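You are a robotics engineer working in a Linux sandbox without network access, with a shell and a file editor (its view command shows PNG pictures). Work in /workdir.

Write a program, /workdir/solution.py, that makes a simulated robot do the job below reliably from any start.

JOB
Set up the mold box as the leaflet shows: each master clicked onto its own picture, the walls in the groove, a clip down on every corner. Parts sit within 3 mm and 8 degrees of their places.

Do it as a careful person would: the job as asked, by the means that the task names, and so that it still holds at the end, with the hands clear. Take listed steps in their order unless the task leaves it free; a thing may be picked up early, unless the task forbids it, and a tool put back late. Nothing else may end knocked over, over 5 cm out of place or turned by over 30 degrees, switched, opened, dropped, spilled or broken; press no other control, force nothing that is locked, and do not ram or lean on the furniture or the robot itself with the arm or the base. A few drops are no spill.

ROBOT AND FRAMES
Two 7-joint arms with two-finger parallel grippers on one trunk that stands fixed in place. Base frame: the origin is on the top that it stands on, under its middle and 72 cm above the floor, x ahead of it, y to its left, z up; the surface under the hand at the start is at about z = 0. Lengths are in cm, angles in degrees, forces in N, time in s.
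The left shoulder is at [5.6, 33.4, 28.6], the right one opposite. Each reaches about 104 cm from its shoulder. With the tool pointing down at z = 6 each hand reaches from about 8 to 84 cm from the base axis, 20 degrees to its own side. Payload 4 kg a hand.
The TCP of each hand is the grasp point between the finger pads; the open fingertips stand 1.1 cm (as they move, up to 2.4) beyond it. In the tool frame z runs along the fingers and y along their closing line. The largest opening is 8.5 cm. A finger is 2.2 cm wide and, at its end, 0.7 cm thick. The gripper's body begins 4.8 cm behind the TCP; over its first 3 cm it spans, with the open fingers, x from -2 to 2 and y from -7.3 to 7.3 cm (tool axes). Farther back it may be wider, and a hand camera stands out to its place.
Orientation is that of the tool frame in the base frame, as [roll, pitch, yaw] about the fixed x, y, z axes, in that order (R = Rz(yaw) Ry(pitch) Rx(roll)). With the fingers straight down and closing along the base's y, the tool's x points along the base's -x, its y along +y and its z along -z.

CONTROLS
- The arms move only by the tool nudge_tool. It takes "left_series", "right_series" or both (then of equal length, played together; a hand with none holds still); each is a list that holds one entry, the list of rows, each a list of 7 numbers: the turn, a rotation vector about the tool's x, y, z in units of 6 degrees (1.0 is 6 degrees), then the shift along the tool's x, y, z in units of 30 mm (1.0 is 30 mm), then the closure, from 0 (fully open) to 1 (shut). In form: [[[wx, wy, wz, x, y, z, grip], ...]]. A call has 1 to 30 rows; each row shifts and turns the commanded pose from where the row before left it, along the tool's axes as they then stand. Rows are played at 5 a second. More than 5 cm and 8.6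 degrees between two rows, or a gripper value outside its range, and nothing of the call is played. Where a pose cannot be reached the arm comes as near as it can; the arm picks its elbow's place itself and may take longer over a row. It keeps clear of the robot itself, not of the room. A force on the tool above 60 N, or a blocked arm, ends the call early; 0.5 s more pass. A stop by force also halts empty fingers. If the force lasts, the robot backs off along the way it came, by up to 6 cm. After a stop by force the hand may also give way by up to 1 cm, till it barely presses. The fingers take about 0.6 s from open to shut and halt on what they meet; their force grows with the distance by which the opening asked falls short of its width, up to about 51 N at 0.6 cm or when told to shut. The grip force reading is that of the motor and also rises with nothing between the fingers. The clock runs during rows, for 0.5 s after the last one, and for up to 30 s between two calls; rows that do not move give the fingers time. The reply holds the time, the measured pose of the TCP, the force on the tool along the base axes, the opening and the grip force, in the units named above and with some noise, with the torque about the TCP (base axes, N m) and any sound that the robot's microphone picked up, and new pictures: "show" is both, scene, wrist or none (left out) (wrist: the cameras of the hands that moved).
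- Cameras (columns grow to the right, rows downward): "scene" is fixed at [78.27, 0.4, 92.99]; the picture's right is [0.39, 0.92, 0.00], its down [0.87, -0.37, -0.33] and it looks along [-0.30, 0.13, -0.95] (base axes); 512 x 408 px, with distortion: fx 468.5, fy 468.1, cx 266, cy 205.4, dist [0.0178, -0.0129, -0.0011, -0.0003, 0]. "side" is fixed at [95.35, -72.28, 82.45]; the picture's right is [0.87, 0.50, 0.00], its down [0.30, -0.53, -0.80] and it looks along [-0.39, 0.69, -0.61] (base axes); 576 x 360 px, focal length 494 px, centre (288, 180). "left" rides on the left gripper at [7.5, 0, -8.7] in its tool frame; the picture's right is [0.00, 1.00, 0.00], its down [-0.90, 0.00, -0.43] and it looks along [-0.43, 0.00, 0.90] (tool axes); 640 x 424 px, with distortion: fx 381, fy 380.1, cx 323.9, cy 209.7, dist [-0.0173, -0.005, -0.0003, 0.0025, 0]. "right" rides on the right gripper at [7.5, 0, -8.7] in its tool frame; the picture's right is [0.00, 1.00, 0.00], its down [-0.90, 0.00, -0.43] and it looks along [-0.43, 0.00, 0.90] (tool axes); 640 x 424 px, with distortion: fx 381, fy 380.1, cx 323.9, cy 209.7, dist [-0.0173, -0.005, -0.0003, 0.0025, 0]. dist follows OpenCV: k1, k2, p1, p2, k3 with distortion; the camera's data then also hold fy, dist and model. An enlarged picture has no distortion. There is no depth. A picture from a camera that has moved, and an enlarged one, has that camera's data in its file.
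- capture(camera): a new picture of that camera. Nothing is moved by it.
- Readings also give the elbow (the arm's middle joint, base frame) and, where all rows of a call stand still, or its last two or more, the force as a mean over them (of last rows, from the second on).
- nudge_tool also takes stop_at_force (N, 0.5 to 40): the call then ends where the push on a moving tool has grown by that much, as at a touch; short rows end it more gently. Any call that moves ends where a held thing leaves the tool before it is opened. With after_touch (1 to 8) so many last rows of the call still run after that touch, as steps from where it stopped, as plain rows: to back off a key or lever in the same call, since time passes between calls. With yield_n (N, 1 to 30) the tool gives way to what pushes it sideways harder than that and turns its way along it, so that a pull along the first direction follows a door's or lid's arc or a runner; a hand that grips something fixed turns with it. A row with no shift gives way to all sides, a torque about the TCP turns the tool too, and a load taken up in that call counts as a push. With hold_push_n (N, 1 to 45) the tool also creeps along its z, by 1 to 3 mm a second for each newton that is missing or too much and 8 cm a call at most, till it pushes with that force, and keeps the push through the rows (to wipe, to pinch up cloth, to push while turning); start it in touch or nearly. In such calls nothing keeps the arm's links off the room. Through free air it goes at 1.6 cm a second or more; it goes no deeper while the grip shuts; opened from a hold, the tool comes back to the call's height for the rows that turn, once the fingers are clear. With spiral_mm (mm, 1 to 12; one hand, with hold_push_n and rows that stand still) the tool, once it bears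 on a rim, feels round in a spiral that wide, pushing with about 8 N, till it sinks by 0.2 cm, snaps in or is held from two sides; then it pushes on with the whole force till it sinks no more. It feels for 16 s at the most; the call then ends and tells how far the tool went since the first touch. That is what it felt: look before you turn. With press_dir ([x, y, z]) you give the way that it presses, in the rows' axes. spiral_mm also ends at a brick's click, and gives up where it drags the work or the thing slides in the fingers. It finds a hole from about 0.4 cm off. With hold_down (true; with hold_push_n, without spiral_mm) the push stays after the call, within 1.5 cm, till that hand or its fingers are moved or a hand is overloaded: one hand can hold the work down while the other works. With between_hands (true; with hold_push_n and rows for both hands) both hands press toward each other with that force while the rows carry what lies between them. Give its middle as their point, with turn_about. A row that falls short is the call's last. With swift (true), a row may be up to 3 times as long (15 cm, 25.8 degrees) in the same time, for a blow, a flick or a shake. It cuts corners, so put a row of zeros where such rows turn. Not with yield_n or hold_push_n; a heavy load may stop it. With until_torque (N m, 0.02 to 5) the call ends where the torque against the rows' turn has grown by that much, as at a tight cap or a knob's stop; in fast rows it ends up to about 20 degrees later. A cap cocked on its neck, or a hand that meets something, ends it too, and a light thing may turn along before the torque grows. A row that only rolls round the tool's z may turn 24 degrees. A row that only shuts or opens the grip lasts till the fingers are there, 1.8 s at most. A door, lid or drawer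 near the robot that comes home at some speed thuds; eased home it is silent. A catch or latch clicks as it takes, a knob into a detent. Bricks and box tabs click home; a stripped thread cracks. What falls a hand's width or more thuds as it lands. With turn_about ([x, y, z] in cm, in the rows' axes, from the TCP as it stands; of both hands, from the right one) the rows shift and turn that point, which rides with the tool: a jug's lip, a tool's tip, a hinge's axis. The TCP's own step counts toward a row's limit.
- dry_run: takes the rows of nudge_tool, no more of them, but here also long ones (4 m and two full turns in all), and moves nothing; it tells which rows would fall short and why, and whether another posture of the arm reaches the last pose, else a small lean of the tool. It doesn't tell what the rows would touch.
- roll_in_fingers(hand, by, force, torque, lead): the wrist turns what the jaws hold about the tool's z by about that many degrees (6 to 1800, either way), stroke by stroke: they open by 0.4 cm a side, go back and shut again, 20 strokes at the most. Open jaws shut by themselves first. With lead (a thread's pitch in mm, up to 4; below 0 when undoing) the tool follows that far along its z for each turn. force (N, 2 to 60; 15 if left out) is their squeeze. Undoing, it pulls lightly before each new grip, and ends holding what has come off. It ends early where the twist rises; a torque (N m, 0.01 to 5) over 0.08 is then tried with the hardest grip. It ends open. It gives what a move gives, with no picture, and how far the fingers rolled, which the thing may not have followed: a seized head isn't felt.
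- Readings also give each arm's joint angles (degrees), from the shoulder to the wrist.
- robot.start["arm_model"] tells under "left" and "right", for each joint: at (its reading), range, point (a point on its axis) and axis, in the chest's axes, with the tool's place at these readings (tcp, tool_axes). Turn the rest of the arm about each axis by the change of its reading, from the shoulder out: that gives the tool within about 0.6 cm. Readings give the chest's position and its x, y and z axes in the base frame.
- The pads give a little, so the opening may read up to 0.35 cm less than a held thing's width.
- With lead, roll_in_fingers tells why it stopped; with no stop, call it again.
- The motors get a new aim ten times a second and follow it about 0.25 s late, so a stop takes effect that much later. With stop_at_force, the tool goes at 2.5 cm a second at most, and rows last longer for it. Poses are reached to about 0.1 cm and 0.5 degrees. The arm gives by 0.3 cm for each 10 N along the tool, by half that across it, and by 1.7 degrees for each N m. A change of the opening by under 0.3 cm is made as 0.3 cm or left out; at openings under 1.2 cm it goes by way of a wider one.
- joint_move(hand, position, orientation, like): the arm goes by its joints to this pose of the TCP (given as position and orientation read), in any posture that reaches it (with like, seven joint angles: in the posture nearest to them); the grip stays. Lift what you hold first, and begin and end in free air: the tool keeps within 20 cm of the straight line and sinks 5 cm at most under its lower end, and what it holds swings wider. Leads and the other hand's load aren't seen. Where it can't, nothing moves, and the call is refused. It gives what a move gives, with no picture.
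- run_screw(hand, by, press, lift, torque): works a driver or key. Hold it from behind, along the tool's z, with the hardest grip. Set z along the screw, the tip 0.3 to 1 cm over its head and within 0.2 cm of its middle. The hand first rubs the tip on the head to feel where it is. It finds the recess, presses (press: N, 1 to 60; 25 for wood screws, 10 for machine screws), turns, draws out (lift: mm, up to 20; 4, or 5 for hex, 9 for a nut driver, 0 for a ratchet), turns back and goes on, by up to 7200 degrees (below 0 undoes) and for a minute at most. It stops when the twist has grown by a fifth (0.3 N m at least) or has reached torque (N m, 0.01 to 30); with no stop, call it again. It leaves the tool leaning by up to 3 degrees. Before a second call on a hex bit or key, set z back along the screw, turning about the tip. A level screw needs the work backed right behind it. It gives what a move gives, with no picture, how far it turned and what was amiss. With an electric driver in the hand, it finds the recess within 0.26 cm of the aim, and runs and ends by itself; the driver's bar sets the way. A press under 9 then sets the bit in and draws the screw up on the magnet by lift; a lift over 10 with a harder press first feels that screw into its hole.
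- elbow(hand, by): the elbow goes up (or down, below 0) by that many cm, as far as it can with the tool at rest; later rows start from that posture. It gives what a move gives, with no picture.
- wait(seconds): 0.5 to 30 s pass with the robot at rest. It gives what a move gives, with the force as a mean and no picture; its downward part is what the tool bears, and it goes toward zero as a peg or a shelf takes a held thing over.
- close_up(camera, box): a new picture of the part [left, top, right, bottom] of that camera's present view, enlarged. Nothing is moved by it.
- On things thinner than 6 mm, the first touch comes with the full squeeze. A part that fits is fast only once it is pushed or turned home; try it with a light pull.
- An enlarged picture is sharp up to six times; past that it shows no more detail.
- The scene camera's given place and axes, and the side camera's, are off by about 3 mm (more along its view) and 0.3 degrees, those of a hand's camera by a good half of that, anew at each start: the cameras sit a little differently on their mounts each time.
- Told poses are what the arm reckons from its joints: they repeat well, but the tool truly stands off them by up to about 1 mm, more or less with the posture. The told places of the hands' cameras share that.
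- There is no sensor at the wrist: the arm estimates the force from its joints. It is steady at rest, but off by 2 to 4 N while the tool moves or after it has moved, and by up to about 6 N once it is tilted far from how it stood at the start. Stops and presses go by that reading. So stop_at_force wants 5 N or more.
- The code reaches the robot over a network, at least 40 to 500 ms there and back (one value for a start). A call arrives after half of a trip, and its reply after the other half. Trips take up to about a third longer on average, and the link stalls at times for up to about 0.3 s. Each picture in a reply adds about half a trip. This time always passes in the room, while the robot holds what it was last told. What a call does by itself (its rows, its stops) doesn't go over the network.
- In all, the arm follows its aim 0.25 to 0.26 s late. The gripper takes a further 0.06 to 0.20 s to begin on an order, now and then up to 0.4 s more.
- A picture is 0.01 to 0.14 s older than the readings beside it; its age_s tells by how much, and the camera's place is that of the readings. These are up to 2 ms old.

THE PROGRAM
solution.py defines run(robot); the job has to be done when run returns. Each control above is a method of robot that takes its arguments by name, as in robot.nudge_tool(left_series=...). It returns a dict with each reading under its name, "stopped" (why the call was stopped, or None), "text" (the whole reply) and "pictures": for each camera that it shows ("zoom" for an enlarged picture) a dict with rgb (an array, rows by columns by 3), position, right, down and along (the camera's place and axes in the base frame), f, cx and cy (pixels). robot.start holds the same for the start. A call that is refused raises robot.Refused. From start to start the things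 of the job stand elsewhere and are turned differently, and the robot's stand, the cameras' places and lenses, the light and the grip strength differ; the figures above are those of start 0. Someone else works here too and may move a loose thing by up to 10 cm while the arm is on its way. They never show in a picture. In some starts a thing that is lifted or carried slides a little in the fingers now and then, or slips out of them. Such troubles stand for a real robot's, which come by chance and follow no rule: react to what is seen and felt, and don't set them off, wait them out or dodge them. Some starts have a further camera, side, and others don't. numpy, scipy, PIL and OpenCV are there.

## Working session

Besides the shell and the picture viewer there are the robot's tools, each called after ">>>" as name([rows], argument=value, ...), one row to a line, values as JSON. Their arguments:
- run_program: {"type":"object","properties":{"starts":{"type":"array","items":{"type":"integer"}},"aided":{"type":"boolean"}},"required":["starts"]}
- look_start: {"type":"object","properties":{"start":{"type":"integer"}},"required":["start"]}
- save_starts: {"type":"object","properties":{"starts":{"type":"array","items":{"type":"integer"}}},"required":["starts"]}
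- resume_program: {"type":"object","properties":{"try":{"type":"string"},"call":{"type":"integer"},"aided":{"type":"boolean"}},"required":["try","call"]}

Start 0 reads:
time: 0.0
left_position: [46.15, 28.7, 25.43]
left_orientation: [-179.9, 0.1, -180.0]
left_wrist_force: [0.0, 0.0, 0.0]
left_torque: [0.0, 0.0, 0.0]
left_gripper_width: 8.52
left_grip_force: 0.1
left_joint angles: [-40.6, 34.7, -74.8, 96.3, 34.4, 76.1, 139.6]
left_elbow: [23.08, 48.98, 63.49]
right_position: [45.25, -8.33, 35.61]
right_orientation: [180.0, -0.1, 179.9]
right_wrist_force: [0.0, 0.0, 0.0]
right_torque: [0.0, 0.0, 0.0]
right_gripper_width: 8.52
right_grip_force: 0.0
right_joint angles: [22.6, 21.7, -14.8, 71.2, 5.4, 87.8, 143.3]
right_elbow: [20.49, -27.62, 67.7]
chest position: [0.01, -0.01, 28.6]
chest axes: [[1.0, 0.0, 0.0], [0.0, 1.0, 0.0], [0.0, 0.0, 1.0]]
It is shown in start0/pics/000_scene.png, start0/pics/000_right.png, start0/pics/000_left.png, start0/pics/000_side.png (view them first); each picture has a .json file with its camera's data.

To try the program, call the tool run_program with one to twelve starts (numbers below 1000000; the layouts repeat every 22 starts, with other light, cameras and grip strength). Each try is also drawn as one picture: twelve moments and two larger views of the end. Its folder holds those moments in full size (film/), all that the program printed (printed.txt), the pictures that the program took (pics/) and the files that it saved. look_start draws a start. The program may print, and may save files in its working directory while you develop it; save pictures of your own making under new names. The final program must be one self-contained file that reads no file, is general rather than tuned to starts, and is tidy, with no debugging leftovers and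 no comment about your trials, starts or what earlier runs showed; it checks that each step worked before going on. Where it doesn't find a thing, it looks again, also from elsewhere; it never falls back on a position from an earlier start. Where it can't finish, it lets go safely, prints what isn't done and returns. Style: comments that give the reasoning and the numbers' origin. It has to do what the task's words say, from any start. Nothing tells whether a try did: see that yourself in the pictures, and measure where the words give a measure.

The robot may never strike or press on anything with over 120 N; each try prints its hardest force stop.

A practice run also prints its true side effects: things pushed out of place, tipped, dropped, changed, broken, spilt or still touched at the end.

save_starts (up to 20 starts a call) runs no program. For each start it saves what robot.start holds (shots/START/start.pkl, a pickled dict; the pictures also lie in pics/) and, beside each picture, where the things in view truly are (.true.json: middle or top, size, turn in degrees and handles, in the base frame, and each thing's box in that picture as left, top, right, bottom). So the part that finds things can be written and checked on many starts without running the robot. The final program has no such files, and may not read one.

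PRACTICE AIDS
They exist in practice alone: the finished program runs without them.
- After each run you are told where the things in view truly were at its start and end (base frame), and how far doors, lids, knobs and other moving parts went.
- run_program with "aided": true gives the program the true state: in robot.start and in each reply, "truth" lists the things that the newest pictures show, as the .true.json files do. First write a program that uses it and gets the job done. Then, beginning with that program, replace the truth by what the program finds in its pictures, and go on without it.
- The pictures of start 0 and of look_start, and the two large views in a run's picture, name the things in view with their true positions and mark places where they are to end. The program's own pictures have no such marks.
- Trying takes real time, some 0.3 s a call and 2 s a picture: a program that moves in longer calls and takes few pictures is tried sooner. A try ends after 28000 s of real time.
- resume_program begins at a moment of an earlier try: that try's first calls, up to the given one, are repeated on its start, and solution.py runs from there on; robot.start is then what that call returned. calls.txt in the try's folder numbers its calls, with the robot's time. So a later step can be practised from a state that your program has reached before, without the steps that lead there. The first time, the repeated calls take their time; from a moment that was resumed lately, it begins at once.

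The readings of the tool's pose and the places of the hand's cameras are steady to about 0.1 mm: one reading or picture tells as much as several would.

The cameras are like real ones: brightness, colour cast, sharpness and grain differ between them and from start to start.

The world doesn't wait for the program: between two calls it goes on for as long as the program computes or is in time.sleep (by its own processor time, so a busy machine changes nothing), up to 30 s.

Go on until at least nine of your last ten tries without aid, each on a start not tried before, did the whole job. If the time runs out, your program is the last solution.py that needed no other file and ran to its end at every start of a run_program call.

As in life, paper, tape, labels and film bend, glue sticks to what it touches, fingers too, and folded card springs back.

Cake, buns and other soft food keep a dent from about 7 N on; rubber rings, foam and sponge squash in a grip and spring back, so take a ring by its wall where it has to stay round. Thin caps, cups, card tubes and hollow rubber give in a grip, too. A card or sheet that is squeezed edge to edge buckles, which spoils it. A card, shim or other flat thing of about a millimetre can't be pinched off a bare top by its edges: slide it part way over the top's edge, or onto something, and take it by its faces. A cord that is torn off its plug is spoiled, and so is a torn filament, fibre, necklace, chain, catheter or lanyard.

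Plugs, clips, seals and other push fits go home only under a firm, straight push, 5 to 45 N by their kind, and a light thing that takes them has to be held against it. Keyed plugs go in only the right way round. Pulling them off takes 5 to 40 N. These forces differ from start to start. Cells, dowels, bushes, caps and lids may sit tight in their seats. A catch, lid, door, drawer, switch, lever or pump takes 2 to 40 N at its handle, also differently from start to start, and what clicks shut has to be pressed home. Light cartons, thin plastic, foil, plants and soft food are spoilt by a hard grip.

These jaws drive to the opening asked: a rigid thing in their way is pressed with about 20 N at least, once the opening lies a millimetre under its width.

```bash
cd /workdir; ls -laR . | head -50; nproc; free -g; python3 -c "import cv2, numpy, scipy; print(cv2.__version__, numpy.__version__, scipy.__version__)"
```

```text
.:
total 16
drwxr-xr-x  4 agent agent 4096 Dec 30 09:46 .
drwxr-xr-x 22 root  root  4096 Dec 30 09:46 ..
drwxr-xr-x  2 agent agent 4096 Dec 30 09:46 pics
drwxr-xr-x  3 agent agent 4096 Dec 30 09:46 start0

./pics:
total 8
drwxr-xr-x 2 agent agent 4096 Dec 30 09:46 .
drwxr-xr-x 4 agent agent 4096 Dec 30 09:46 ..

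./start0:
total 12
drwxr-xr-x 3 agent agent 4096 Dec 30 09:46 .
drwxr-xr-x 4 agent agent 4096 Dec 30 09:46 ..
drwxr-xr-x 2 agent agent 4096 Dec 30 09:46 pics

./start0/pics:
total 1436
drwxr-xr-x 2 agent agent   4096 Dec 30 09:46 .
drwxr-xr-x 3 agent agent   4096 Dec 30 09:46 ..
-rw-r--r-- 1 agent agent    273 Jan  1  1970 000_left.json
-rw-r--r-- 1 agent agent 299707 Jan  1  1970 000_left.png
-rw-r--r-- 1 agent agent    272 Jan  1  1970 000_right.json
-rw-r--r-- 1 agent agent 338297 Jan  1  1970 000_right.png
-rw-r--r-- 1 agent agent    272 Jan  1  1970 000_scene.json
-rw-r--r-- 1 agent agent 396807 Jan  1  1970 000_scene.png
-rw-r--r-- 1 agent agent    195 Jan  1  1970 000_side.json
-rw-r--r-- 1 agent agent 401973 Jan  1  1970 000_side.png
2
               total        used        free      shared  buff/cache   available
Mem:               3           0           3           0           0           3
Swap:              0           0           0
4.12.0 2.3.5 1.16.1
```

View /workdir/start0/pics/000_scene.png

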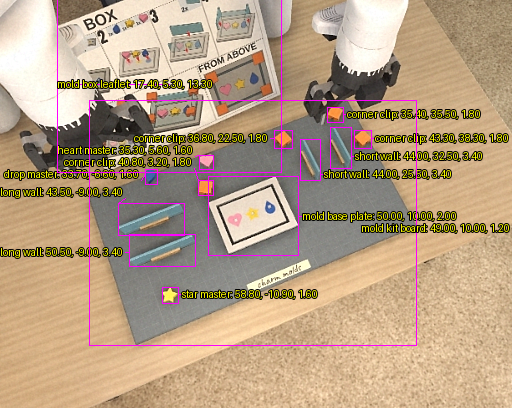

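View /workdir/start0/pics/000_right.png

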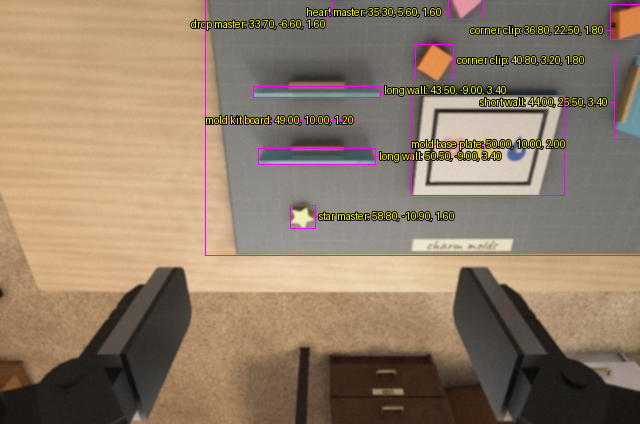

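View /workdir/start0/pics/000_left.png

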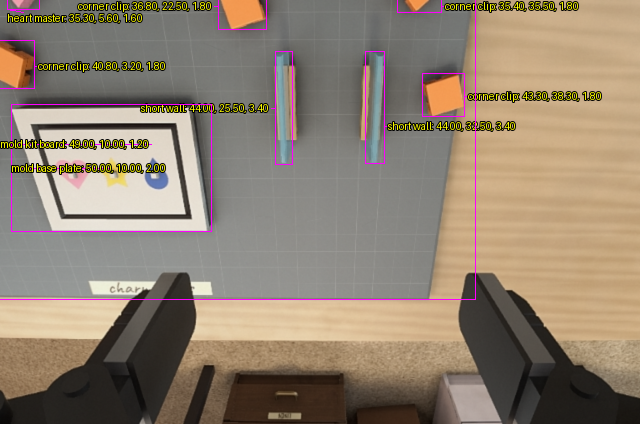

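View /workdir/start0/pics/000_side.png

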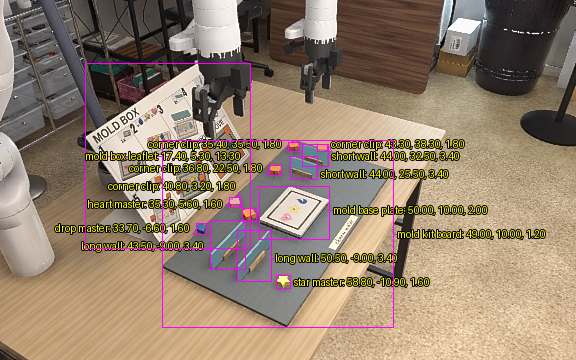

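>>> save_starts(starts=[0,1,2,3,4,5,6,7,8,9,10,11,12,13,14,15,16,17,18,19])

```text
shots/0: start.pkl, pics/000_scene.true.json, pics/000_right.true.json, pics/000_left.true.json, pics/000_side.true.json
shots/1: start.pkl, pics/000_scene.true.json, pics/000_right.true.json, pics/000_left.true.json, pics/000_side.true.json
shots/2: start.pkl, pics/000_scene.true.json, pics/000_right.true.json, pics/000_left.true.json, pics/000_side.true.json
shots/3: start.pkl, pics/000_scene.true.json, pics/000_right.true.json, pics/000_left.true.json, pics/000_side.true.json
shots/4: start.pkl, pics/000_scene.true.json, pics/000_right.true.json, pics/000_left.true.json, pics/000_side.true.json
shots/5: start.pkl, pics/000_scene.true.json, pics/000_right.true.json, pics/000_left.true.json, pics/000_side.true.json
shots/6: start.pkl, pics/000_scene.true.json, pics/000_right.true.json, pics/000_left.true.json, pics/000_side.true.json
shots/7: start.pkl, pics/000_scene.true.json, pics/000_right.true.json, pics/000_left.true.json, pics/000_side.true.json
shots/8: start.pkl, pics/000_scene.true.json, pics/000_right.true.json, pics/000_left.true.json, pics/000_side.true.json
shots/9: start.pkl, pics/000_scene.true.json, pics/000_right.true.json, pics/000_left.true.json, pics/000_side.true.json
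shots/10: start.pkl, pics/000_scene.true.json, pics/000_right.true.json, pics/000_left.true.json, pics/000_side.true.json
shots/11: start.pkl, pics/000_scene.true.json, pics/000_right.true.json, pics/000_left.true.json, pics/000_side.true.json
shots/12: start.pkl, pics/000_scene.true.json, pics/000_right.true.json, pics/000_left.true.json, pics/000_side.true.json
shots/13: start.pkl, pics/000_scene.true.json, pics/000_right.true.json, pics/000_left.true.json, pics/000_side.true.json
shots/14: start.pkl, pics/000_scene.true.json, pics/000_right.true.json, pics/000_left.true.json, pics/000_side.true.json
shots/15: start.pkl, pics/000_scene.true.json, pics/000_right.true.json, pics/000_left.true.json, pics/000_side.true.json
shots/16: start.pkl, pics/000_scene.true.json, pics/000_right.true.json, pics/000_left.true.json, pics/000_side.true.json
shots/17: start.pkl, pics/000_scene.true.json, pics/000_right.true.json, pics/000_left.true.json, pics/000_side.true.json
shots/18: start.pkl, pics/000_scene.true.json, pics/000_right.true.json, pics/000_left.true.json, pics/000_side.true.json
shots/19: start.pkl, pics/000_scene.true.json, pics/000_right.true.json, pics/000_left.true.json, pics/000_side.true.json
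```

```bash
cd /workdir; cat start0/pics/*.json; ls -R shots | head -40
```

```text
{"position": [38.53, 28.66, 34.09], "right": [0.0013, 1.0, -0.0024], "down": [0.9022, -0.0002, 0.4314], "along": [0.4314, -0.0027, -0.9022], "f": 381.0, "cx": 323.9, "cy": 209.7, "fy": 380.1, "dist": [-0.0173, -0.005, -0.0003, 0.0025, 0], "model": "radial", "age_s": 0.025}{"position": [37.83, -8.22, 44.39], "right": [0.003, 1.0, -0.0013], "down": [0.9031, -0.0021, 0.4295], "along": [0.4295, -0.0024, -0.9031], "f": 381.0, "cx": 323.9, "cy": 209.7, "fy": 380.1, "dist": [-0.0173, -0.005, -0.0003, 0.0025, 0], "model": "radial", "age_s": 0.046}{"position": [78.27, 0.4, 92.99], "right": [0.3887, 0.9214, 0.0], "down": [0.8711, -0.3675, -0.3258], "along": [-0.3002, 0.1266, -0.9454], "f": 468.5, "cx": 266.0, "cy": 205.4, "fy": 468.1, "dist": [0.0178, -0.0129, -0.0011, -0.0003, 0], "model": "radial", "age_s": 0.033}{"position": [95.35, -72.28, 82.45], "right": [0.8681, 0.4964, 0.0], "down": [0.3009, -0.5261, -0.7954], "along": [-0.3948, 0.6905, -0.6061], "f": 494.5, "cx": 288.0, "cy": 180.0, "age_s": 0.027}shots:
0
1
10
11
12
13
14
15
16
17
18
19
2
3
4
5
6
7
8
9

shots/0:
pics
start.pkl

shots/0/pics:
000_left.json
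000_left.png
000_left.true.json
000_right.json
000_right.png
000_right.true.json
000_scene.json
000_scene.png
000_scene.true.json
000_side.json
000_side.png
000_side.true.json
```

```bash
cd /workdir; cat shots/0/pics/000_scene.true.json; echo; python3 -c "
import pickle
d=pickle.load(open('shots/0/start.pkl','rb'))
for k,v in d.items():
    if k=='pictures':
        for c,p in v.items(): print(c,{a:(b if a!='rgb' else b.shape) for a,b in p.items()})
    else: print(k,v)
"
```

```text
{"time_s": 0.0, "things": [{"name": "long wall", "centre": [50.5, -9.0, 3.4], "size": [12.5, 0.5, 4.8], "yaw": 90.0, "tilt": 0, "foot_top_z": [1.0, 5.8], "box": [129, 234, 195, 266]}, {"name": "long wall", "centre": [43.5, -9.0, 3.4], "size": [12.5, 0.5, 4.8], "yaw": 90.0, "tilt": 0, "foot_top_z": [1.0, 5.8], "box": [118, 203, 184, 235]}, {"name": "short wall", "centre": [44.0, 25.5, 3.4], "size": [7.9, 0.5, 4.8], "yaw": 180.0, "tilt": 0, "foot_top_z": [1.0, 5.8], "box": [300, 139, 320, 180]}, {"name": "short wall", "centre": [44.0, 32.5, 3.4], "size": [7.9, 0.5, 4.8], "yaw": 180.0, "tilt": 0, "foot_top_z": [1.0, 5.8], "box": [330, 127, 351, 168]}, {"name": "corner clip", "centre": [40.8, 3.2, 1.8], "size": [2.6, 2.6, 1.6], "yaw": -119.0, "tilt": 0, "foot_top_z": [1.0, 2.6], "box": [198, 180, 213, 195]}, {"name": "corner clip", "centre": [35.4, 35.5, 1.8], "size": [2.6, 2.6, 1.6], "yaw": 131.0, "tilt": 0, "foot_top_z": [1.0, 2.6], "box": [327, 107, 343, 122]}, {"name": "corner clip", "centre": [36.8, 22.5, 1.8], "size": [2.6, 2.6, 1.6], "yaw": -164.0, "tilt": 0, "foot_top_z": [1.0, 2.6], "box": [274, 130, 292, 148]}, {"name": "corner clip", "centre": [43.3, 38.3, 1.8], "size": [2.6, 2.6, 1.6], "yaw": 18.0, "tilt": 0, "foot_top_z": [1.0, 2.6], "box": [354, 130, 371, 148]}, {"name": "heart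 master", "centre": [35.3, 5.6, 1.6], "size": [2.9, 2.8, 1.1], "yaw": 82.0, "tilt": 0, "foot_top_z": [1.0, 2.1], "box": [199, 155, 213, 169]}, {"name": "star master", "centre": [58.8, -10.9, 1.6], "size": [3.0, 2.8, 1.1], "yaw": 63.0, "tilt": 0, "foot_top_z": [1.0, 2.1], "box": [162, 287, 178, 303]}, {"name": "drop master", "centre": [33.7, -6.6, 1.6], "size": [2.2, 3.0, 1.1], "yaw": -120.0, "tilt": 0, "foot_top_z": [1.0, 2.1], "box": [145, 169, 157, 184]}, {"name": "mold base plate", "centre": [50.0, 10.0, 2.0], "size": [15.0, 11.5, 1.9], "yaw": 90.0, "tilt": 0, "foot_top_z": [1.0, 2.9], "box": [208, 176, 298, 255]}, {"name": "mold kit board", "centre": [49.0, 10.0, 1.2], "size": [60.0, 32.0, 2.4], "yaw": 90.0, "tilt": 0, "foot_top_z": [0.0, 2.4], "box": [89, 100, 416, 345]}, {"name": "mold box leaflet", "centre": [17.4, 5.3, 13.3], "size": [42.0, 19.3, 26.5], "yaw": 94.0, "tilt": 0, "foot_top_z": [0.0, 26.5], "box": [57, -9, 281, 172]}]}
stopped None
text time: 0.0
left_position: [46.15, 28.7, 25.43]
left_orientation: [-179.9, 0.1, -180.0]
left_wrist_force: [0.0, 0.0, 0.0]
left_torque: [0.0, 0.0, 0.0]
left_gripper_width: 8.52
left_grip_force: 0.1
left_joint angles: [-40.6, 34.7, -74.8, 96.3, 34.4, 76.1, 139.6]
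left_elbow: [23.08, 48.98, 63.49]
right_position: [45.25, -8.33, 35.61]
right_orientation: [180.0, -0.1, 179.9]
right_wrist_force: [0.0, 0.0, 0.0]
right_torque: [0.0, 0.0, 0.0]
right_gripper_width: 8.52
right_grip_force: 0.0
right_joint angles: [22.6, 21.7, -14.8, 71.2, 5.4, 87.8, 143.3]
right_elbow: [20.49, -27.62, 67.7]
chest position: [0.01, -0.01, 28.6]
chest axes: [[1.0, 0.0, 0.0], [0.0, 1.0, 0.0], [0.0, 0.0, 1.0]]
time 0.0
left_position [46.15, 28.7, 25.43]
left_orientation [-179.9, 0.1, -180.0]
left_wrist_force [0.0, 0.0, 0.0]
left_torque [0.0, 0.0, 0.0]
left_gripper_width 8.52
left_grip_force 0.1
left_joint angles [-40.6, 34.7, -74.8, 96.3, 34.4, 76.1, 139.6]
left_elbow [23.08, 48.98, 63.49]
right_position [45.25, -8.33, 35.61]
right_orientation [180.0, -0.1, 179.9]
right_wrist_force [0.0, 0.0, 0.0]
right_torque [0.0, 0.0, 0.0]
right_gripper_width 8.52
right_grip_force 0.0
right_joint angles [22.6, 21.7, -14.8, 71.2, 5.4, 87.8, 143.3]
right_elbow [20.49, -27.62, 67.7]
chest position [0.01, -0.01, 28.6]
chest axes [[1.0, 0.0, 0.0], [0.0, 1.0, 0.0], [0.0, 0.0, 1.0]]
scene {'position': array([78.27,  0.4 , 92.99]), 'right': array([0.3887, 0.9214, 0.    ]), 'down': array([ 0.8711, -0.3675, -0.3258]), 'along': array([-0.3002,  0.1266, -0.9454]), 'f': 468.5, 'cx': 266.0, 'cy': 205.4, 'fy': 468.1, 'dist': array([ 0.0178, -0.0129, -0.0011, -0.0003,  0.    ]), 'model': 'radial', 'age_s': 0.033, 'rgb': (408, 512, 3)}
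right {'position': array([37.83, -8.22, 44.39]), 'right': array([ 0.003 ,  1.    , -0.0013]), 'down': array([ 0.9031, -0.0021,  0.4295]), 'along': array([ 0.4295, -0.0024, -0.9031]), 'f': 381.0, 'cx': 323.9, 'cy': 209.7, 'fy': 380.1, 'dist': array([-0.0173, -0.005 , -0.0003,  0.0025,  0.    ]), 'model': 'radial', 'age_s': 0.046, 'rgb': (424, 640, 3)}
left {'position': array([38.53, 28.66, 34.09]), 'right': array([ 0.0013,  1.    , -0.0024]), 'down': array([ 9.022e-01, -2.000e-04,  4.314e-01]), 'along': array([ 0.4314, -0.0027, -0.9022]), 'f': 381.0, 'cx': 323.9, 'cy': 209.7, 'fy': 380.1, 'dist': array([-0.0173, -0.005 , -0.0003,  0.0025,  0.    ]), 'model': 'radial', 'age_s': 0.025, 'rgb': (424, 640, 3)}
side {'position': array([ 95.35, -72.28,  82.45]), 'right': array([0.8681, 0.4964, 0.    ]), 'down': array([ 0.3009, -0.5261, -0.7954]), 'along': array([-0.3948,  0.6905, -0.6061]), 'f': 494.5, 'cx': 288.0, 'cy': 180.0, 'age_s': 0.027, 'rgb': (360, 576, 3)}
arm_model {'left': {'at': [-40.6, 34.7, -74.79, 96.3, 34.42, 76.1, 139.57], 'range': [[-175.0, 175.0], [-126.0, 126.0], [-175.0, 175.0], [2.0, 145.0], [-175.0, 175.0], [-117.0, 117.0], [-175.0, 175.0]], 'point': [[6.0, 33.0, -12.83], [5.65, 33.41, 0.0], [14.33, 41.69, 17.3], [23.15, 49.02, 34.95], [38.29, 35.45, 30.32], [46.11, 28.77, 27.8], [46.11, 28.73, 11.05]], 'axis': [[0.0, 0.0, -1.0], [-0.6508, 0.7593, 0.0], [0.4322, 0.3705, 0.8222], [0.4316, 0.7155, -0.5493], [0.7396, -0.6294, -0.2386], [0.648, 0.7616, -0.0004], [0.001, -0.0014, -1.0]], 'slides': [False, False, False, False, False, False, False], 'tcp': [46.13, 28.71, -3.15], 'tool_axes': [[-1.0, -0.0006, -0.001], [-0.0006, 1.0, -0.0014], [0.001, -0.0014, -1.0]]}, 'right': {'at': [22.61, 21.75, -14.81, 71.16, 5.42, 87.83, 143.3], 'range': [[-175.0, 175.0], [-126.0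, 126.0], [-175.0, 175.0], [2.0, 145.0], [-175.0, 175.0], [-117.0, 117.0], [-175.0, 175.0]], 'point': [[6.0, -33.0, -12.83], [6.21, -33.5, 0.0], [13.65, -31.09, 19.54], [20.47, -27.58, 39.15], [36.81, -14.65, 38.39], [45.29, -8.32, 37.98], [45.26, -8.31, 21.23]], 'axis': [[0.0, 0.0, 1.0], [-0.3844, 0.9232, 0.0], [-0.342, -0.1424, -0.9288], [-0.5908, 0.8012, 0.0947], [-0.802, -0.596, 0.039], [-0.5964, 0.8027, 0.0004], [0.0012, 0.0004, 1.0]], 'slides': [False, False, False, False, False, False, False], 'tcp': [45.25, -8.32, 7.03], 'tool_axes': [[-1.0, 0.0014, 0.0012], [0.0014, 1.0, -0.0004], [-0.0012, -0.0004, -1.0]]}}
```

>>> save_starts(starts=[20,21,22,23,24,25,26,27,28,29,30,31,32,33,34,35,36,37,38,39])

```text
shots/20: start.pkl, pics/000_scene.true.json, pics/000_right.true.json, pics/000_left.true.json, pics/000_side.true.json
shots/21: start.pkl, pics/000_scene.true.json, pics/000_right.true.json, pics/000_left.true.json, pics/000_side.true.json
shots/22: start.pkl, pics/000_scene.true.json, pics/000_right.true.json, pics/000_left.true.json, pics/000_side.true.json
shots/23: start.pkl, pics/000_scene.true.json, pics/000_right.true.json, pics/000_left.true.json, pics/000_side.true.json
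shots/24: start.pkl, pics/000_scene.true.json, pics/000_right.true.json, pics/000_left.true.json, pics/000_side.true.json
shots/25: start.pkl, pics/000_scene.true.json, pics/000_right.true.json, pics/000_left.true.json, pics/000_side.true.json
shots/26: start.pkl, pics/000_scene.true.json, pics/000_right.true.json, pics/000_left.true.json, pics/000_side.true.json
shots/27: start.pkl, pics/000_scene.true.json, pics/000_right.true.json, pics/000_left.true.json, pics/000_side.true.json
shots/28: start.pkl, pics/000_scene.true.json, pics/000_right.true.json, pics/000_left.true.json, pics/000_side.true.json
shots/29: start.pkl, pics/000_scene.true.json, pics/000_right.true.json, pics/000_left.true.json, pics/000_side.true.json
shots/30: start.pkl, pics/000_scene.true.json, pics/000_right.true.json, pics/000_left.true.json, pics/000_side.true.json
shots/31: start.pkl, pics/000_scene.true.json, pics/000_right.true.json, pics/000_left.true.json, pics/000_side.true.json
shots/32: start.pkl, pics/000_scene.true.json, pics/000_right.true.json, pics/000_left.true.json, pics/000_side.true.json
shots/33: start.pkl, pics/000_scene.true.json, pics/000_right.true.json, pics/000_left.true.json, pics/000_side.true.json
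shots/34: start.pkl, pics/000_scene.true.json, pics/000_right.true.json, pics/000_left.true.json, pics/000_side.true.json
shots/35: start.pkl, pics/000_scene.true.json, pics/000_right.true.json, pics/000_left.true.json, pics/000_side.true.json
shots/36: start.pkl, pics/000_scene.true.json, pics/000_right.true.json, pics/000_left.true.json, pics/000_side.true.json
shots/37: start.pkl, pics/000_scene.true.json, pics/000_right.true.json, pics/000_left.true.json, pics/000_side.true.json
shots/38: start.pkl, pics/000_scene.true.json, pics/000_right.true.json, pics/000_left.true.json, pics/000_side.true.json
shots/39: start.pkl, pics/000_scene.true.json, pics/000_right.true.json, pics/000_left.true.json, pics/000_side.true.json
```

```bash
cd /workdir; mkdir -p dev view; cat > dev/summ.py <<'E'
import json,pickle,glob,os,sys
for s in range(24):
    d=pickle.load(open(f'shots/{s}/start.pkl','rb'))
    T={}
    print('==',s,d['left_position'],d['right_position'],d['left_orientation'],d['chest position'],d['pictures']['scene']['position'],d['pictures']['scene']['rgb'].shape,d['pictures']['left']['rgb'].shape,d['pictures']['left']['f'],list(d['pictures']))
    t=json.load(open(f'shots/{s}/pics/000_scene.true.json'))
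    print('   '+'; '.join(f"{x['name'].replace('mold ','').replace(' master','').replace('corner ','')} {x['centre'][:2]} {x['yaw']:.0f}" + (f" {x['size']} z{x['foot_top_z']}" if 'plate' in x['name'] or 'board' in x['name'] else '') for x in t['things']))
E
python3 dev/summ.py
python3 - <<'E'
import cv2,numpy as np
ims=[cv2.resize(cv2.imread(f'/workdir/shots/{s}/pics/000_scene.png'),(512,408)) for s in range(24)]
for k in range(2):
    cv2.imwrite(f'/workdir/view/m{k}.png',np.vstack([np.hstack(ims[k*12+r*4:k*12+r*4+4]) for r in range(3)]))
E
```

```text
== 0 [46.15, 28.7, 25.43] [45.25, -8.33, 35.61] [-179.9, 0.1, -180.0] [0.01, -0.01, 28.6] [78.27  0.4  92.99] (408, 512, 3) (424, 640, 3) 381.0 ['scene', 'right', 'left', 'side']
   long wall [50.5, -9.0] 90; long wall [43.5, -9.0] 90; short wall [44.0, 25.5] 180; short wall [44.0, 32.5] 180; clip [40.8, 3.2] -119; clip [35.4, 35.5] 131; clip [36.8, 22.5] -164; clip [43.3, 38.3] 18; heart [35.3, 5.6] 82; star [58.8, -10.9] 63; drop [33.7, -6.6] -120; base plate [50.0, 10.0] 90 [15.0, 11.5, 1.9] z[1.0, 2.9]; kit board [49.0, 10.0] 90 [60.0, 32.0, 2.4] z[0.0, 2.4]; box leaflet [17.4, 5.3] 94
== 1 [46.88, 27.48, 32.55] [44.01, -13.35, 27.17] [180.0, 0.1, 179.8] [-0.01, 0.02, 28.58] [90.94 14.23 97.97] (408, 512, 3) (424, 640, 3) 381.0 ['scene', 'right', 'left', 'side']
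   long wall [50.5, -9.0] 90; long wall [43.5, -9.0] 90; short wall [44.0, 25.5] 180; short wall [44.0, 32.5] 180; clip [37.1, 16.1] -34; clip [56.3, 37.4] 81; clip [56.6, 22.8] 50; clip [38.7, 20.8] 15; heart [66.0, 4.4] -79; star [62.2, -5.3] -55; drop [67.0, -18.9] -85; box leaflet [19.4, 4.2] 86; base plate [50.0, 10.0] 90 [15.0, 11.5, 1.9] z[1.0, 2.9]; kit board [49.0, 10.0] 90 [60.0, 32.0, 2.4] z[0.0, 2.4]
== 2 [43.21, 15.85, 29.79] [40.13, -22.4, 28.3] [180.0, 0.0, -179.9] [0.0, 0.0, 28.58] [ 72.94 -24.32  98.23] (408, 512, 3) (424, 640, 3) 381.0 ['scene', 'right', 'left', 'side']
   long wall [50.5, -19.0] 90; long wall [43.5, -19.0] 90; short wall [44.0, 15.5] -180; short wall [44.0, 22.5] -180; clip [41.1, 2.2] -118; clip [68.0, 22.0] 46; clip [35.0, -7.9] 85; clip [63.2, 26.7] 83; heart [63.9, -26.4] 72; star [37.9, -12.5] -101; drop [67.2, 1.6] -154; base plate [50.0, 0.0] 90 [15.0, 11.5, 1.9] z[1.0, 2.9]; box leaflet [19.5, 5.5] 93; kit board [49.0, 0.0] 90 [60.0, 32.0, 2.4] z[0.0, 2.4]
== 3 [42.62, 17.34, 30.4] [43.83, -13.88, 35.39] [179.8, 0.0, 179.6] [0.0, 0.0, 28.59] [82.57 -7.55 99.56] (408, 512, 3) (424, 640, 3) 381.0 ['scene', 'right', 'left', 'side']
   long wall [50.5, -19.0] 90; long wall [43.5, -19.0] 90; short wall [44.0, 15.5] 180; short wall [44.0, 22.5] 180; clip [34.7, 4.4] 94; clip [64.5, -3.2] -63; clip [66.7, 21.9] 173; clip [34.5, 9.4] -77; heart [54.7, -22.9] -162; star [57.4, -16.3] 22; drop [64.2, 2.6] -104; base plate [50.0, 0.0] 90 [15.0, 11.5, 1.9] z[1.0, 2.9]; kit board [49.0, 0.0] 90 [60.0, 32.0, 2.4] z[0.0, 2.4]; box leaflet [18.0, 2.3] 87
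== 4 [52.09, 27.89, 29.21] [43.86, -13.97, 35.05] [180.0, 0.0, -179.9] [-0.0, 0.0, 28.56] [ 81.53  19.47 101.58] (408, 512, 3) (424, 640, 3) 381.0 ['scene', 'right', 'left', 'side']
   long wall [50.5, -9.0] 90; long wall [43.5, -9.0] 90; short wall [44.0, 25.5] 180; short wall [44.0, 32.5] 180; clip [55.1, 22.4] -85; clip [36.6, 20.0] 16; clip [66.8, 6.9] -36; clip [64.2, 17.2] 151; heart [34.3, -10.6] -59; star [41.2, 5.3] 104; drop [39.9, -9.0] 88; base plate [50.0, 10.0] 90 [15.0, 11.5, 1.9] z[1.0, 2.9]; kit board [49.0, 10.0] 90 [60.0, 32.0, 2.4] z[0.0, 2.4]; box leaflet [16.4, 2.7] 89
== 5 [46.68, 27.81, 29.73] [45.17, -8.47, 30.65] [180.0, 0.0, -179.9] [-0.01, -0.0, 28.58] [73.9  39.7  97.73] (408, 512, 3) (424, 640, 3) 381.0 ['scene', 'right', 'left', 'side']
   long wall [50.5, -9.0] 90; long wall [43.5, -9.0] 90; short wall [44.0, 25.5] -180; short wall [44.0, 32.5] -180; clip [46.2, 22.1] -172; clip [53.6, 32.2] -120; clip [53.4, 21.7] -125; clip [66.9, 34.3] -74; heart [65.7, -17.3] -176; star [66.7, 20.7] 138; drop [41.4, 2.8] 24; base plate [50.0, 10.0] 90 [15.0, 11.5, 1.9] z[1.0, 2.9]; box leaflet [21.0, -0.1] 89; kit board [49.0, 10.0] 90 [60.0, 32.0, 2.4] z[0.0, 2.4]
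== 6 [42.91, 16.48, 31.38] [49.97, -33.56, 24.51] [-180.0, 0.0, 180.0] [0.01, 0.0, 28.58] [ 71.03  -5.33 100.94] (408, 512, 3) (424, 640, 3) 381.0 ['scene', 'right', 'left', 'side']
   long wall [29.3, -13.8] 45; long wall [24.4, -8.8] 45; short wall [49.1, 15.2] 135; short wall [54.1, 20.2] 135; clip [55.6, 14.1] -56; clip [53.8, 5.7] -172; clip [27.9, 5.2] -7; clip [67.7, 16.9] -117; heart [50.2, -14.8] -1; star [39.9, 19.1] -85; drop [18.2, -8.4] -123; box leaflet [20.0, 21.9] 42; base plate [42.4, 0.0] 45 [15.0, 11.5, 1.9] z[1.0, 2.9]; kit board [41.7, 0.7] 45 [60.0, 32.0, 2.4] z[0.0, 2.4]
== 7 [50.81, 35.45, 28.86] [45.11, -8.9, 27.18] [-180.0, 0.0, 180.0] [0.0, 0.01, 28.58] [69.48 14.51 96.98] (408, 512, 3) (424, 640, 3) 381.0 ['scene', 'right', 'left', 'side']
   long wall [50.5, -9.0] 90; long wall [43.5, -9.0] 90; short wall [44.0, 25.5] -180; short wall [44.0, 32.5] -180; clip [66.3, 28.9] 72; clip [41.2, 29.1] 93; clip [36.8, 27.4] -125; clip [36.0, 16.9] -172; heart [37.5, -6.2] 115; star [64.9, -3.1] -163; drop [63.7, 5.0] -144; base plate [50.0, 10.0] 90 [15.0, 11.5, 1.9] z[1.0, 2.9]; kit board [49.0, 10.0] 90 [60.0, 32.0, 2.4] z[0.0, 2.4]; box leaflet [17.0, 4.8] 88
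== 8 [42.82, 16.79, 29.32] [43.44, -15.04, 33.95] [-180.0, 0.0, -179.9] [0.01, -0.01, 28.58] [69.54 -6.36 95.35] (408, 512, 3) (424, 640, 3) 381.0 ['scene', 'right', 'left', 'side']
   long wall [50.5, -19.0] 90; long wall [43.5, -19.0] 90; short wall [44.0, 15.5] -180; short wall [44.0, 22.5] -180; clip [57.6, 26.7] 86; clip [35.5, 13.2] -167; clip [37.9, 0.2] 59; clip [55.7, 12.5] -3; heart [35.7, -21.4] 159; star [66.9, 17.4] -95; drop [64.8, -4.8] 15; box leaflet [20.1, 6.3] 93; base plate [50.0, 0.0] 90 [15.0, 11.5, 1.9] z[1.0, 2.9]; kit board [49.0, 0.0] 90 [60.0, 32.0, 2.4] z[0.0, 2.4]
== 9 [43.39, 15.23, 26.68] [46.7, -27.78, 32.19] [179.9, 0.0, -179.9] [-0.0, -0.02, 28.57] [ 79.71 -13.41 100.37] (408, 512, 3) (424, 640, 3) 381.0 ['scene', 'right', 'left', 'side']
   long wall [50.5, -19.0] 90; long wall [43.5, -19.0] 90; short wall [44.0, 15.5] -180; short wall [44.0, 22.5] -180; clip [64.4, 6.3] -90; clip [58.6, 12.9] 138; clip [47.1, -10.9] -16; clip [41.3, 0.4] 67; heart [63.3, -8.2] 2; star [38.6, -26.7] 77; drop [35.1, -4.0] -122; base plate [50.0, 0.0] 90 [15.0, 11.5, 1.9] z[1.0, 2.9]; kit board [49.0, 0.0] 90 [60.0, 32.0, 2.4] z[0.0, 2.4]; box leaflet [17.0, 2.7] 91
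== 10 [53.49, 9.37, 27.25] [45.8, -29.32, 28.56] [179.9, 0.0, 180.0] [-0.0, 0.0, 28.58] [ 87.48 -27.64  98.84] (408, 512, 3) (424, 640, 3) 381.0 ['scene', 'right', 'left', 'side']
   long wall [50.5, -29.0] 90; long wall [43.5, -29.0] 90; short wall [44.0, 5.5] -180; short wall [44.0, 12.5] -180; clip [62.4, 19.1] -141; clip [39.5, -5.3] -163; clip [66.7, 6.2] 82; clip [59.8, 11.3] -49; heart [66.1, -23.7] 112; star [63.8, -5.0] -162; drop [37.5, -24.3] 32; base plate [50.0, -10.0] 90 [15.0, 11.5, 1.9] z[1.0, 2.9]; kit board [49.0, -10.0] 90 [60.0, 32.0, 2.4] z[0.0, 2.4]; box leaflet [17.8, 0.7] 94
== 11 [54.07, 5.61, 33.11] [45.48, -29.77, 31.49] [-180.0, 0.0, -179.9] [0.0, 0.01, 28.6] [ 80.79 -21.03  96.45] (408, 512, 3) (424, 640, 3) 381.0 ['scene', 'right', 'left', 'side']
   long wall [50.5, -24.0] 90; long wall [43.5, -24.0] 90; short wall [44.0, 10.5] -180; short wall [44.0, 17.5] -180; clip [64.0, 4.7] -103; clip [41.7, 21.4] -56; clip [37.6, 2.5] -114; clip [35.6, 11.0] 175; heart [55.6, -33.2] -123; star [66.8, 13.1] 18; drop [40.2, -30.1] 140; base plate [50.0, -5.0] 90 [15.0, 11.5, 1.9] z[1.0, 2.9]; kit board [49.0, -5.0] 90 [60.0, 32.0, 2.4] z[0.0, 2.4]; box leaflet [20.2, 3.4] 91
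== 12 [44.19, 12.73, 28.87] [49.62, -22.13, 26.07] [-180.0, 0.0, -179.9] [0.02, -0.01, 28.6] [ 87.69  12.31 128.6 ] (408, 512, 3) (424, 640, 3) 381.0 ['scene', 'right', 'left', 'side']
   long wall [50.5, -19.0] 90; long wall [43.5, -19.0] 90; short wall [44.0, 15.5] -180; short wall [44.0, 22.5] -180; clip [53.9, 14.9] -52; clip [55.7, 27.3] -38; clip [38.5, 9.2] 26; clip [44.2, 30.7] 145; heart [43.6, -28.6] 103; star [67.0, -9.6] -46; drop [64.8, -24.8] -141; base plate [50.0, 0.0] 90 [15.0, 11.5, 1.9] z[1.0, 2.9]; kit board [49.0, 0.0] 90 [60.0, 32.0, 2.4] z[0.0, 2.4]; box leaflet [18.7, 3.8] 86
== 13 [38.53, 25.03, 34.9] [53.45, -9.26, 25.8] [-180.0, 0.0, -180.0] [-0.01, -0.0, 28.57] [ 67.78  20.18 100.19] (408, 512, 3) (424, 640, 3) 381.0 ['scene', 'right', 'left', 'side']
   long wall [50.5, -9.0] 90; long wall [43.5, -9.0] 90; short wall [44.0, 25.5] 180; short wall [44.0, 32.5] 180; clip [66.5, -1.3] 178; clip [60.9, 37.5] 15; clip [33.9, 26.8] 52; clip [38.2, 42.0] 76; heart [36.4, 6.3] 134; star [39.3, 0.7] 38; drop [47.2, -11.0] 9; base plate [50.0, 10.0] 90 [15.0, 11.5, 1.9] z[1.0, 2.9]; kit board [49.0, 10.0] 90 [60.0, 32.0, 2.4] z[0.0, 2.4]; box leaflet [18.7, 0.9] 93
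== 14 [41.61, 19.63, 35.68] [49.92, -33.54, 24.42] [-180.0, 0.0, 180.0] [0.01, 0.01, 28.58] [ 73.35 -17.03 135.46] (408, 512, 3) (424, 640, 3) 381.0 ['scene', 'right', 'left', 'side']
   long wall [29.3, -13.8] 45; long wall [24.4, -8.8] 45; short wall [49.1, 15.2] 135; short wall [54.1, 20.2] 135; clip [48.0, 25.7] 49; clip [68.9, 15.8] -90; clip [40.5, -14.6] 26; clip [54.9, -11.4] -157; heart [37.6, -20.8] 151; star [68.1, 5.0] 53; drop [45.1, 12.2] -116; box leaflet [26.9, 29.0] 50; base plate [42.4, 0.0] 45 [15.0, 11.5, 1.9] z[1.0, 2.9]; kit board [41.7, 0.7] 45 [60.0, 32.0, 2.4] z[0.0, 2.4]
== 15 [45.48, 6.84, 26.94] [37.66, -26.42, 33.51] [180.0, 0.0, -180.0] [-0.0, -0.01, 28.58] [ 89.16   9.13 101.08] (408, 512, 3) (424, 640, 3) 381.0 ['scene', 'right', 'left', 'side']
   long wall [50.5, -19.0] 90; long wall [43.5, -19.0] 90; short wall [44.0, 15.5] 180; short wall [44.0, 22.5] 180; clip [40.1, 9.4] -64; clip [42.7, 29.6] 38; clip [38.6, -2.2] 120; clip [67.0, 3.5] 49; heart [65.7, -28.1] -91; star [54.0, -16.3] 62; drop [39.8, -26.1] 47; base plate [50.0, 0.0] 90 [15.0, 11.5, 1.9] z[1.0, 2.9]; kit board [49.0, 0.0] 90 [60.0, 32.0, 2.4] z[0.0, 2.4]; box leaflet [17.1, 4.8] 92
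== 16 [52.44, 34.93, 26.81] [43.95, -13.53, 29.51] [180.0, 0.1, -180.0] [-0.01, 0.03, 28.58] [91.14 -5.61 97.66] (408, 512, 3) (424, 640, 3) 381.0 ['scene', 'right', 'left', 'side']
   long wall [50.5, -9.0] 90; long wall [43.5, -9.0] 90; short wall [44.0, 25.5] 180; short wall [44.0, 32.5] 180; clip [45.1, 21.8] 38; clip [61.7, 33.3] 96; clip [67.0, 22.2] -151; clip [48.7, 28.9] -37; heart [36.0, -10.3] -146; star [57.4, 22.2] 89; drop [63.3, -3.4] -34; box leaflet [20.9, 1.3] 91; base plate [50.0, 10.0] 90 [15.0, 11.5, 1.9] z[1.0, 2.9]; kit board [49.0, 10.0] 90 [60.0, 32.0, 2.4] z[0.0, 2.4]
== 17 [50.14, 20.98, 26.22] [49.95, -33.5, 24.44] [179.9, 0.0, 180.0] [-0.0, 0.0, 28.59] [ 56.74 -29.83 101.31] (408, 512, 3) (424, 640, 3) 381.0 ['scene', 'right', 'left', 'side']
   long wall [29.3, -13.8] 45; long wall [24.4, -8.8] 45; short wall [49.1, 15.2] 135; short wall [54.1, 20.2] 135; clip [51.8, 6.4] 171; clip [57.5, -8.5] -43; clip [54.2, -11.4] -145; clip [40.4, 11.9] -146; heart [20.0, -8.0] -158; star [42.9, -23.3] -163; drop [27.3, 3.2] -151; box leaflet [25.5, 27.2] 45; base plate [42.4, 0.0] 45 [15.0, 11.5, 1.9] z[1.0, 2.9]; kit board [41.7, 0.7] 45 [60.0, 32.0, 2.4] z[0.0, 2.4]
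== 18 [41.98, 18.78, 32.36] [49.85, -33.57, 24.4] [-180.0, 0.1, -180.0] [0.0, -0.02, 28.57] [79.77  2.29 96.47] (408, 512, 3) (424, 640, 3) 381.0 ['scene', 'right', 'left', 'side']
   long wall [29.3, -13.8] 45; long wall [24.4, -8.8] 45; short wall [49.1, 15.2] 135; short wall [54.1, 20.2] 135; clip [60.3, -5.7] -34; clip [54.6, 5.1] -56; clip [59.4, 27.3] -111; clip [49.1, 26.1] 121; heart [51.8, -9.5] -68; star [45.8, -17.5] 2; drop [34.5, 5.1] 135; box leaflet [25.4, 25.9] 43; base plate [42.4, 0.0] 45 [15.0, 11.5, 1.9] z[1.0, 2.9]; kit board [41.7, 0.7] 45 [60.0, 32.0, 2.4] z[0.0, 2.4]
== 19 [42.69, 17.02, 34.24] [40.95, -21.01, 34.92] [-180.0, 0.0, 180.0] [-0.0, 0.01, 28.58] [ 90.4  -11.47  98.71] (408, 512, 3) (424, 640, 3) 381.0 ['scene', 'right', 'left', 'side']
   long wall [50.5, -19.0] 90; long wall [43.5, -19.0] 90; short wall [44.0, 15.5] -180; short wall [44.0, 22.5] -180; clip [34.4, -6.5] -3; clip [66.8, 11.7] 100; clip [60.3, 31.1] 32; clip [54.6, 17.4] -75; heart [63.9, -13.8] -131; star [63.9, -25.2] 123; drop [39.0, -19.1] 49; box leaflet [20.9, -7.2] 88; base plate [50.0, 0.0] 90 [15.0, 11.5, 1.9] z[1.0, 2.9]; kit board [49.0, 0.0] 90 [60.0, 32.0, 2.4] z[0.0, 2.4]
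== 20 [38.02, 25.86, 32.25] [44.48, -11.99, 33.55] [-180.0, 0.0, 180.0] [0.01, 0.01, 28.58] [79.46  6.73 99.69] (408, 512, 3) (424, 640, 3) 381.0 ['scene', 'right', 'left', 'side']
   long wall [50.5, -19.0] 90; long wall [43.5, -19.0] 90; short wall [44.0, 15.5] -180; short wall [44.0, 22.5] -180; clip [48.4, 11.5] 39; clip [41.2, 7.2] -109; clip [57.0, 28.6] -108; clip [66.7, 19.9] -124; heart [55.2, 11.5] -59; star [66.9, -6.4] 123; drop [39.8, 1.0] 113; base plate [50.0, 0.0] 90 [15.0, 11.5, 1.9] z[1.0, 2.9]; kit board [49.0, 0.0] 90 [60.0, 32.0, 2.4] z[0.0, 2.4]; box leaflet [18.5, 2.0] 96
== 21 [47.85, 25.72, 27.44] [44.72, -10.49, 32.67] [180.0, 0.1, -180.0] [0.0, -0.01, 28.58] [ 80.58   1.09 100.98] (408, 512, 3) (424, 640, 3) 381.0 ['scene', 'right', 'left', 'side']
   long wall [50.5, -9.0] 90; long wall [43.5, -9.0] 90; short wall [44.0, 25.5] 180; short wall [44.0, 32.5] 180; clip [56.6, 28.9] 162; clip [36.3, 36.5] -85; clip [57.7, 41.7] 43; clip [64.6, 31.8] -83; heart [36.2, -11.4] -162; star [37.7, 12.6] 44; drop [61.3, -17.7] 178; base plate [50.0, 10.0] 90 [15.0, 11.5, 1.9] z[1.0, 2.9]; kit board [49.0, 10.0] 90 [60.0, 32.0, 2.4] z[0.0, 2.4]; box leaflet [18.2, 2.6] 96
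== 22 [47.18, 27.0, 27.49] [44.09, -13.0, 31.95] [-180.0, 0.2, -179.8] [-0.0, 0.01, 28.58] [76.8  -3.68 92.75] (408, 512, 3) (424, 640, 3) 381.0 ['scene', 'right', 'left', 'side']
   long wall [50.5, -9.0] 90; long wall [43.5, -9.0] 90; short wall [44.0, 25.5] -180; short wall [44.0, 32.5] -180; clip [40.8, 3.2] -119; clip [35.4, 35.5] 131; clip [36.8, 22.5] -164; clip [43.3, 38.3] 18; heart [35.3, 5.6] 82; star [58.8, -10.9] 63; drop [33.8, -6.6] -120; base plate [50.0, 10.0] 90 [15.0, 11.5, 1.9] z[1.0, 2.9]; kit board [49.0, 10.0] 90 [60.0, 32.0, 2.4] z[0.0, 2.4]; box leaflet [17.4, 5.3] 94
== 23 [47.65, 26.1, 26.39] [43.84, -13.65, 32.62] [180.0, 0.0, 180.0] [-0.0, -0.0, 28.58] [ 77.07  21.58 101.33] (408, 512, 3) (424, 640, 3) 381.0 ['scene', 'right', 'left', 'side']
   long wall [50.5, -9.0] 90; long wall [43.5, -9.0] 90; short wall [44.0, 25.5] 180; short wall [44.0, 32.5] 180; clip [37.1, 16.1] -34; clip [56.3, 37.4] 81; clip [56.6, 22.8] 50; clip [38.7, 20.8] 15; heart [66.0, 4.4] -79; star [62.2, -5.3] -55; drop [67.0, -18.9] -85; base plate [50.0, 10.0] 90 [15.0, 11.5, 1.9] z[1.0, 2.9]; kit board [49.0, 10.0] 90 [60.0, 32.0, 2.4] z[0.0, 2.4]; box leaflet [19.4, 4.2] 86
```

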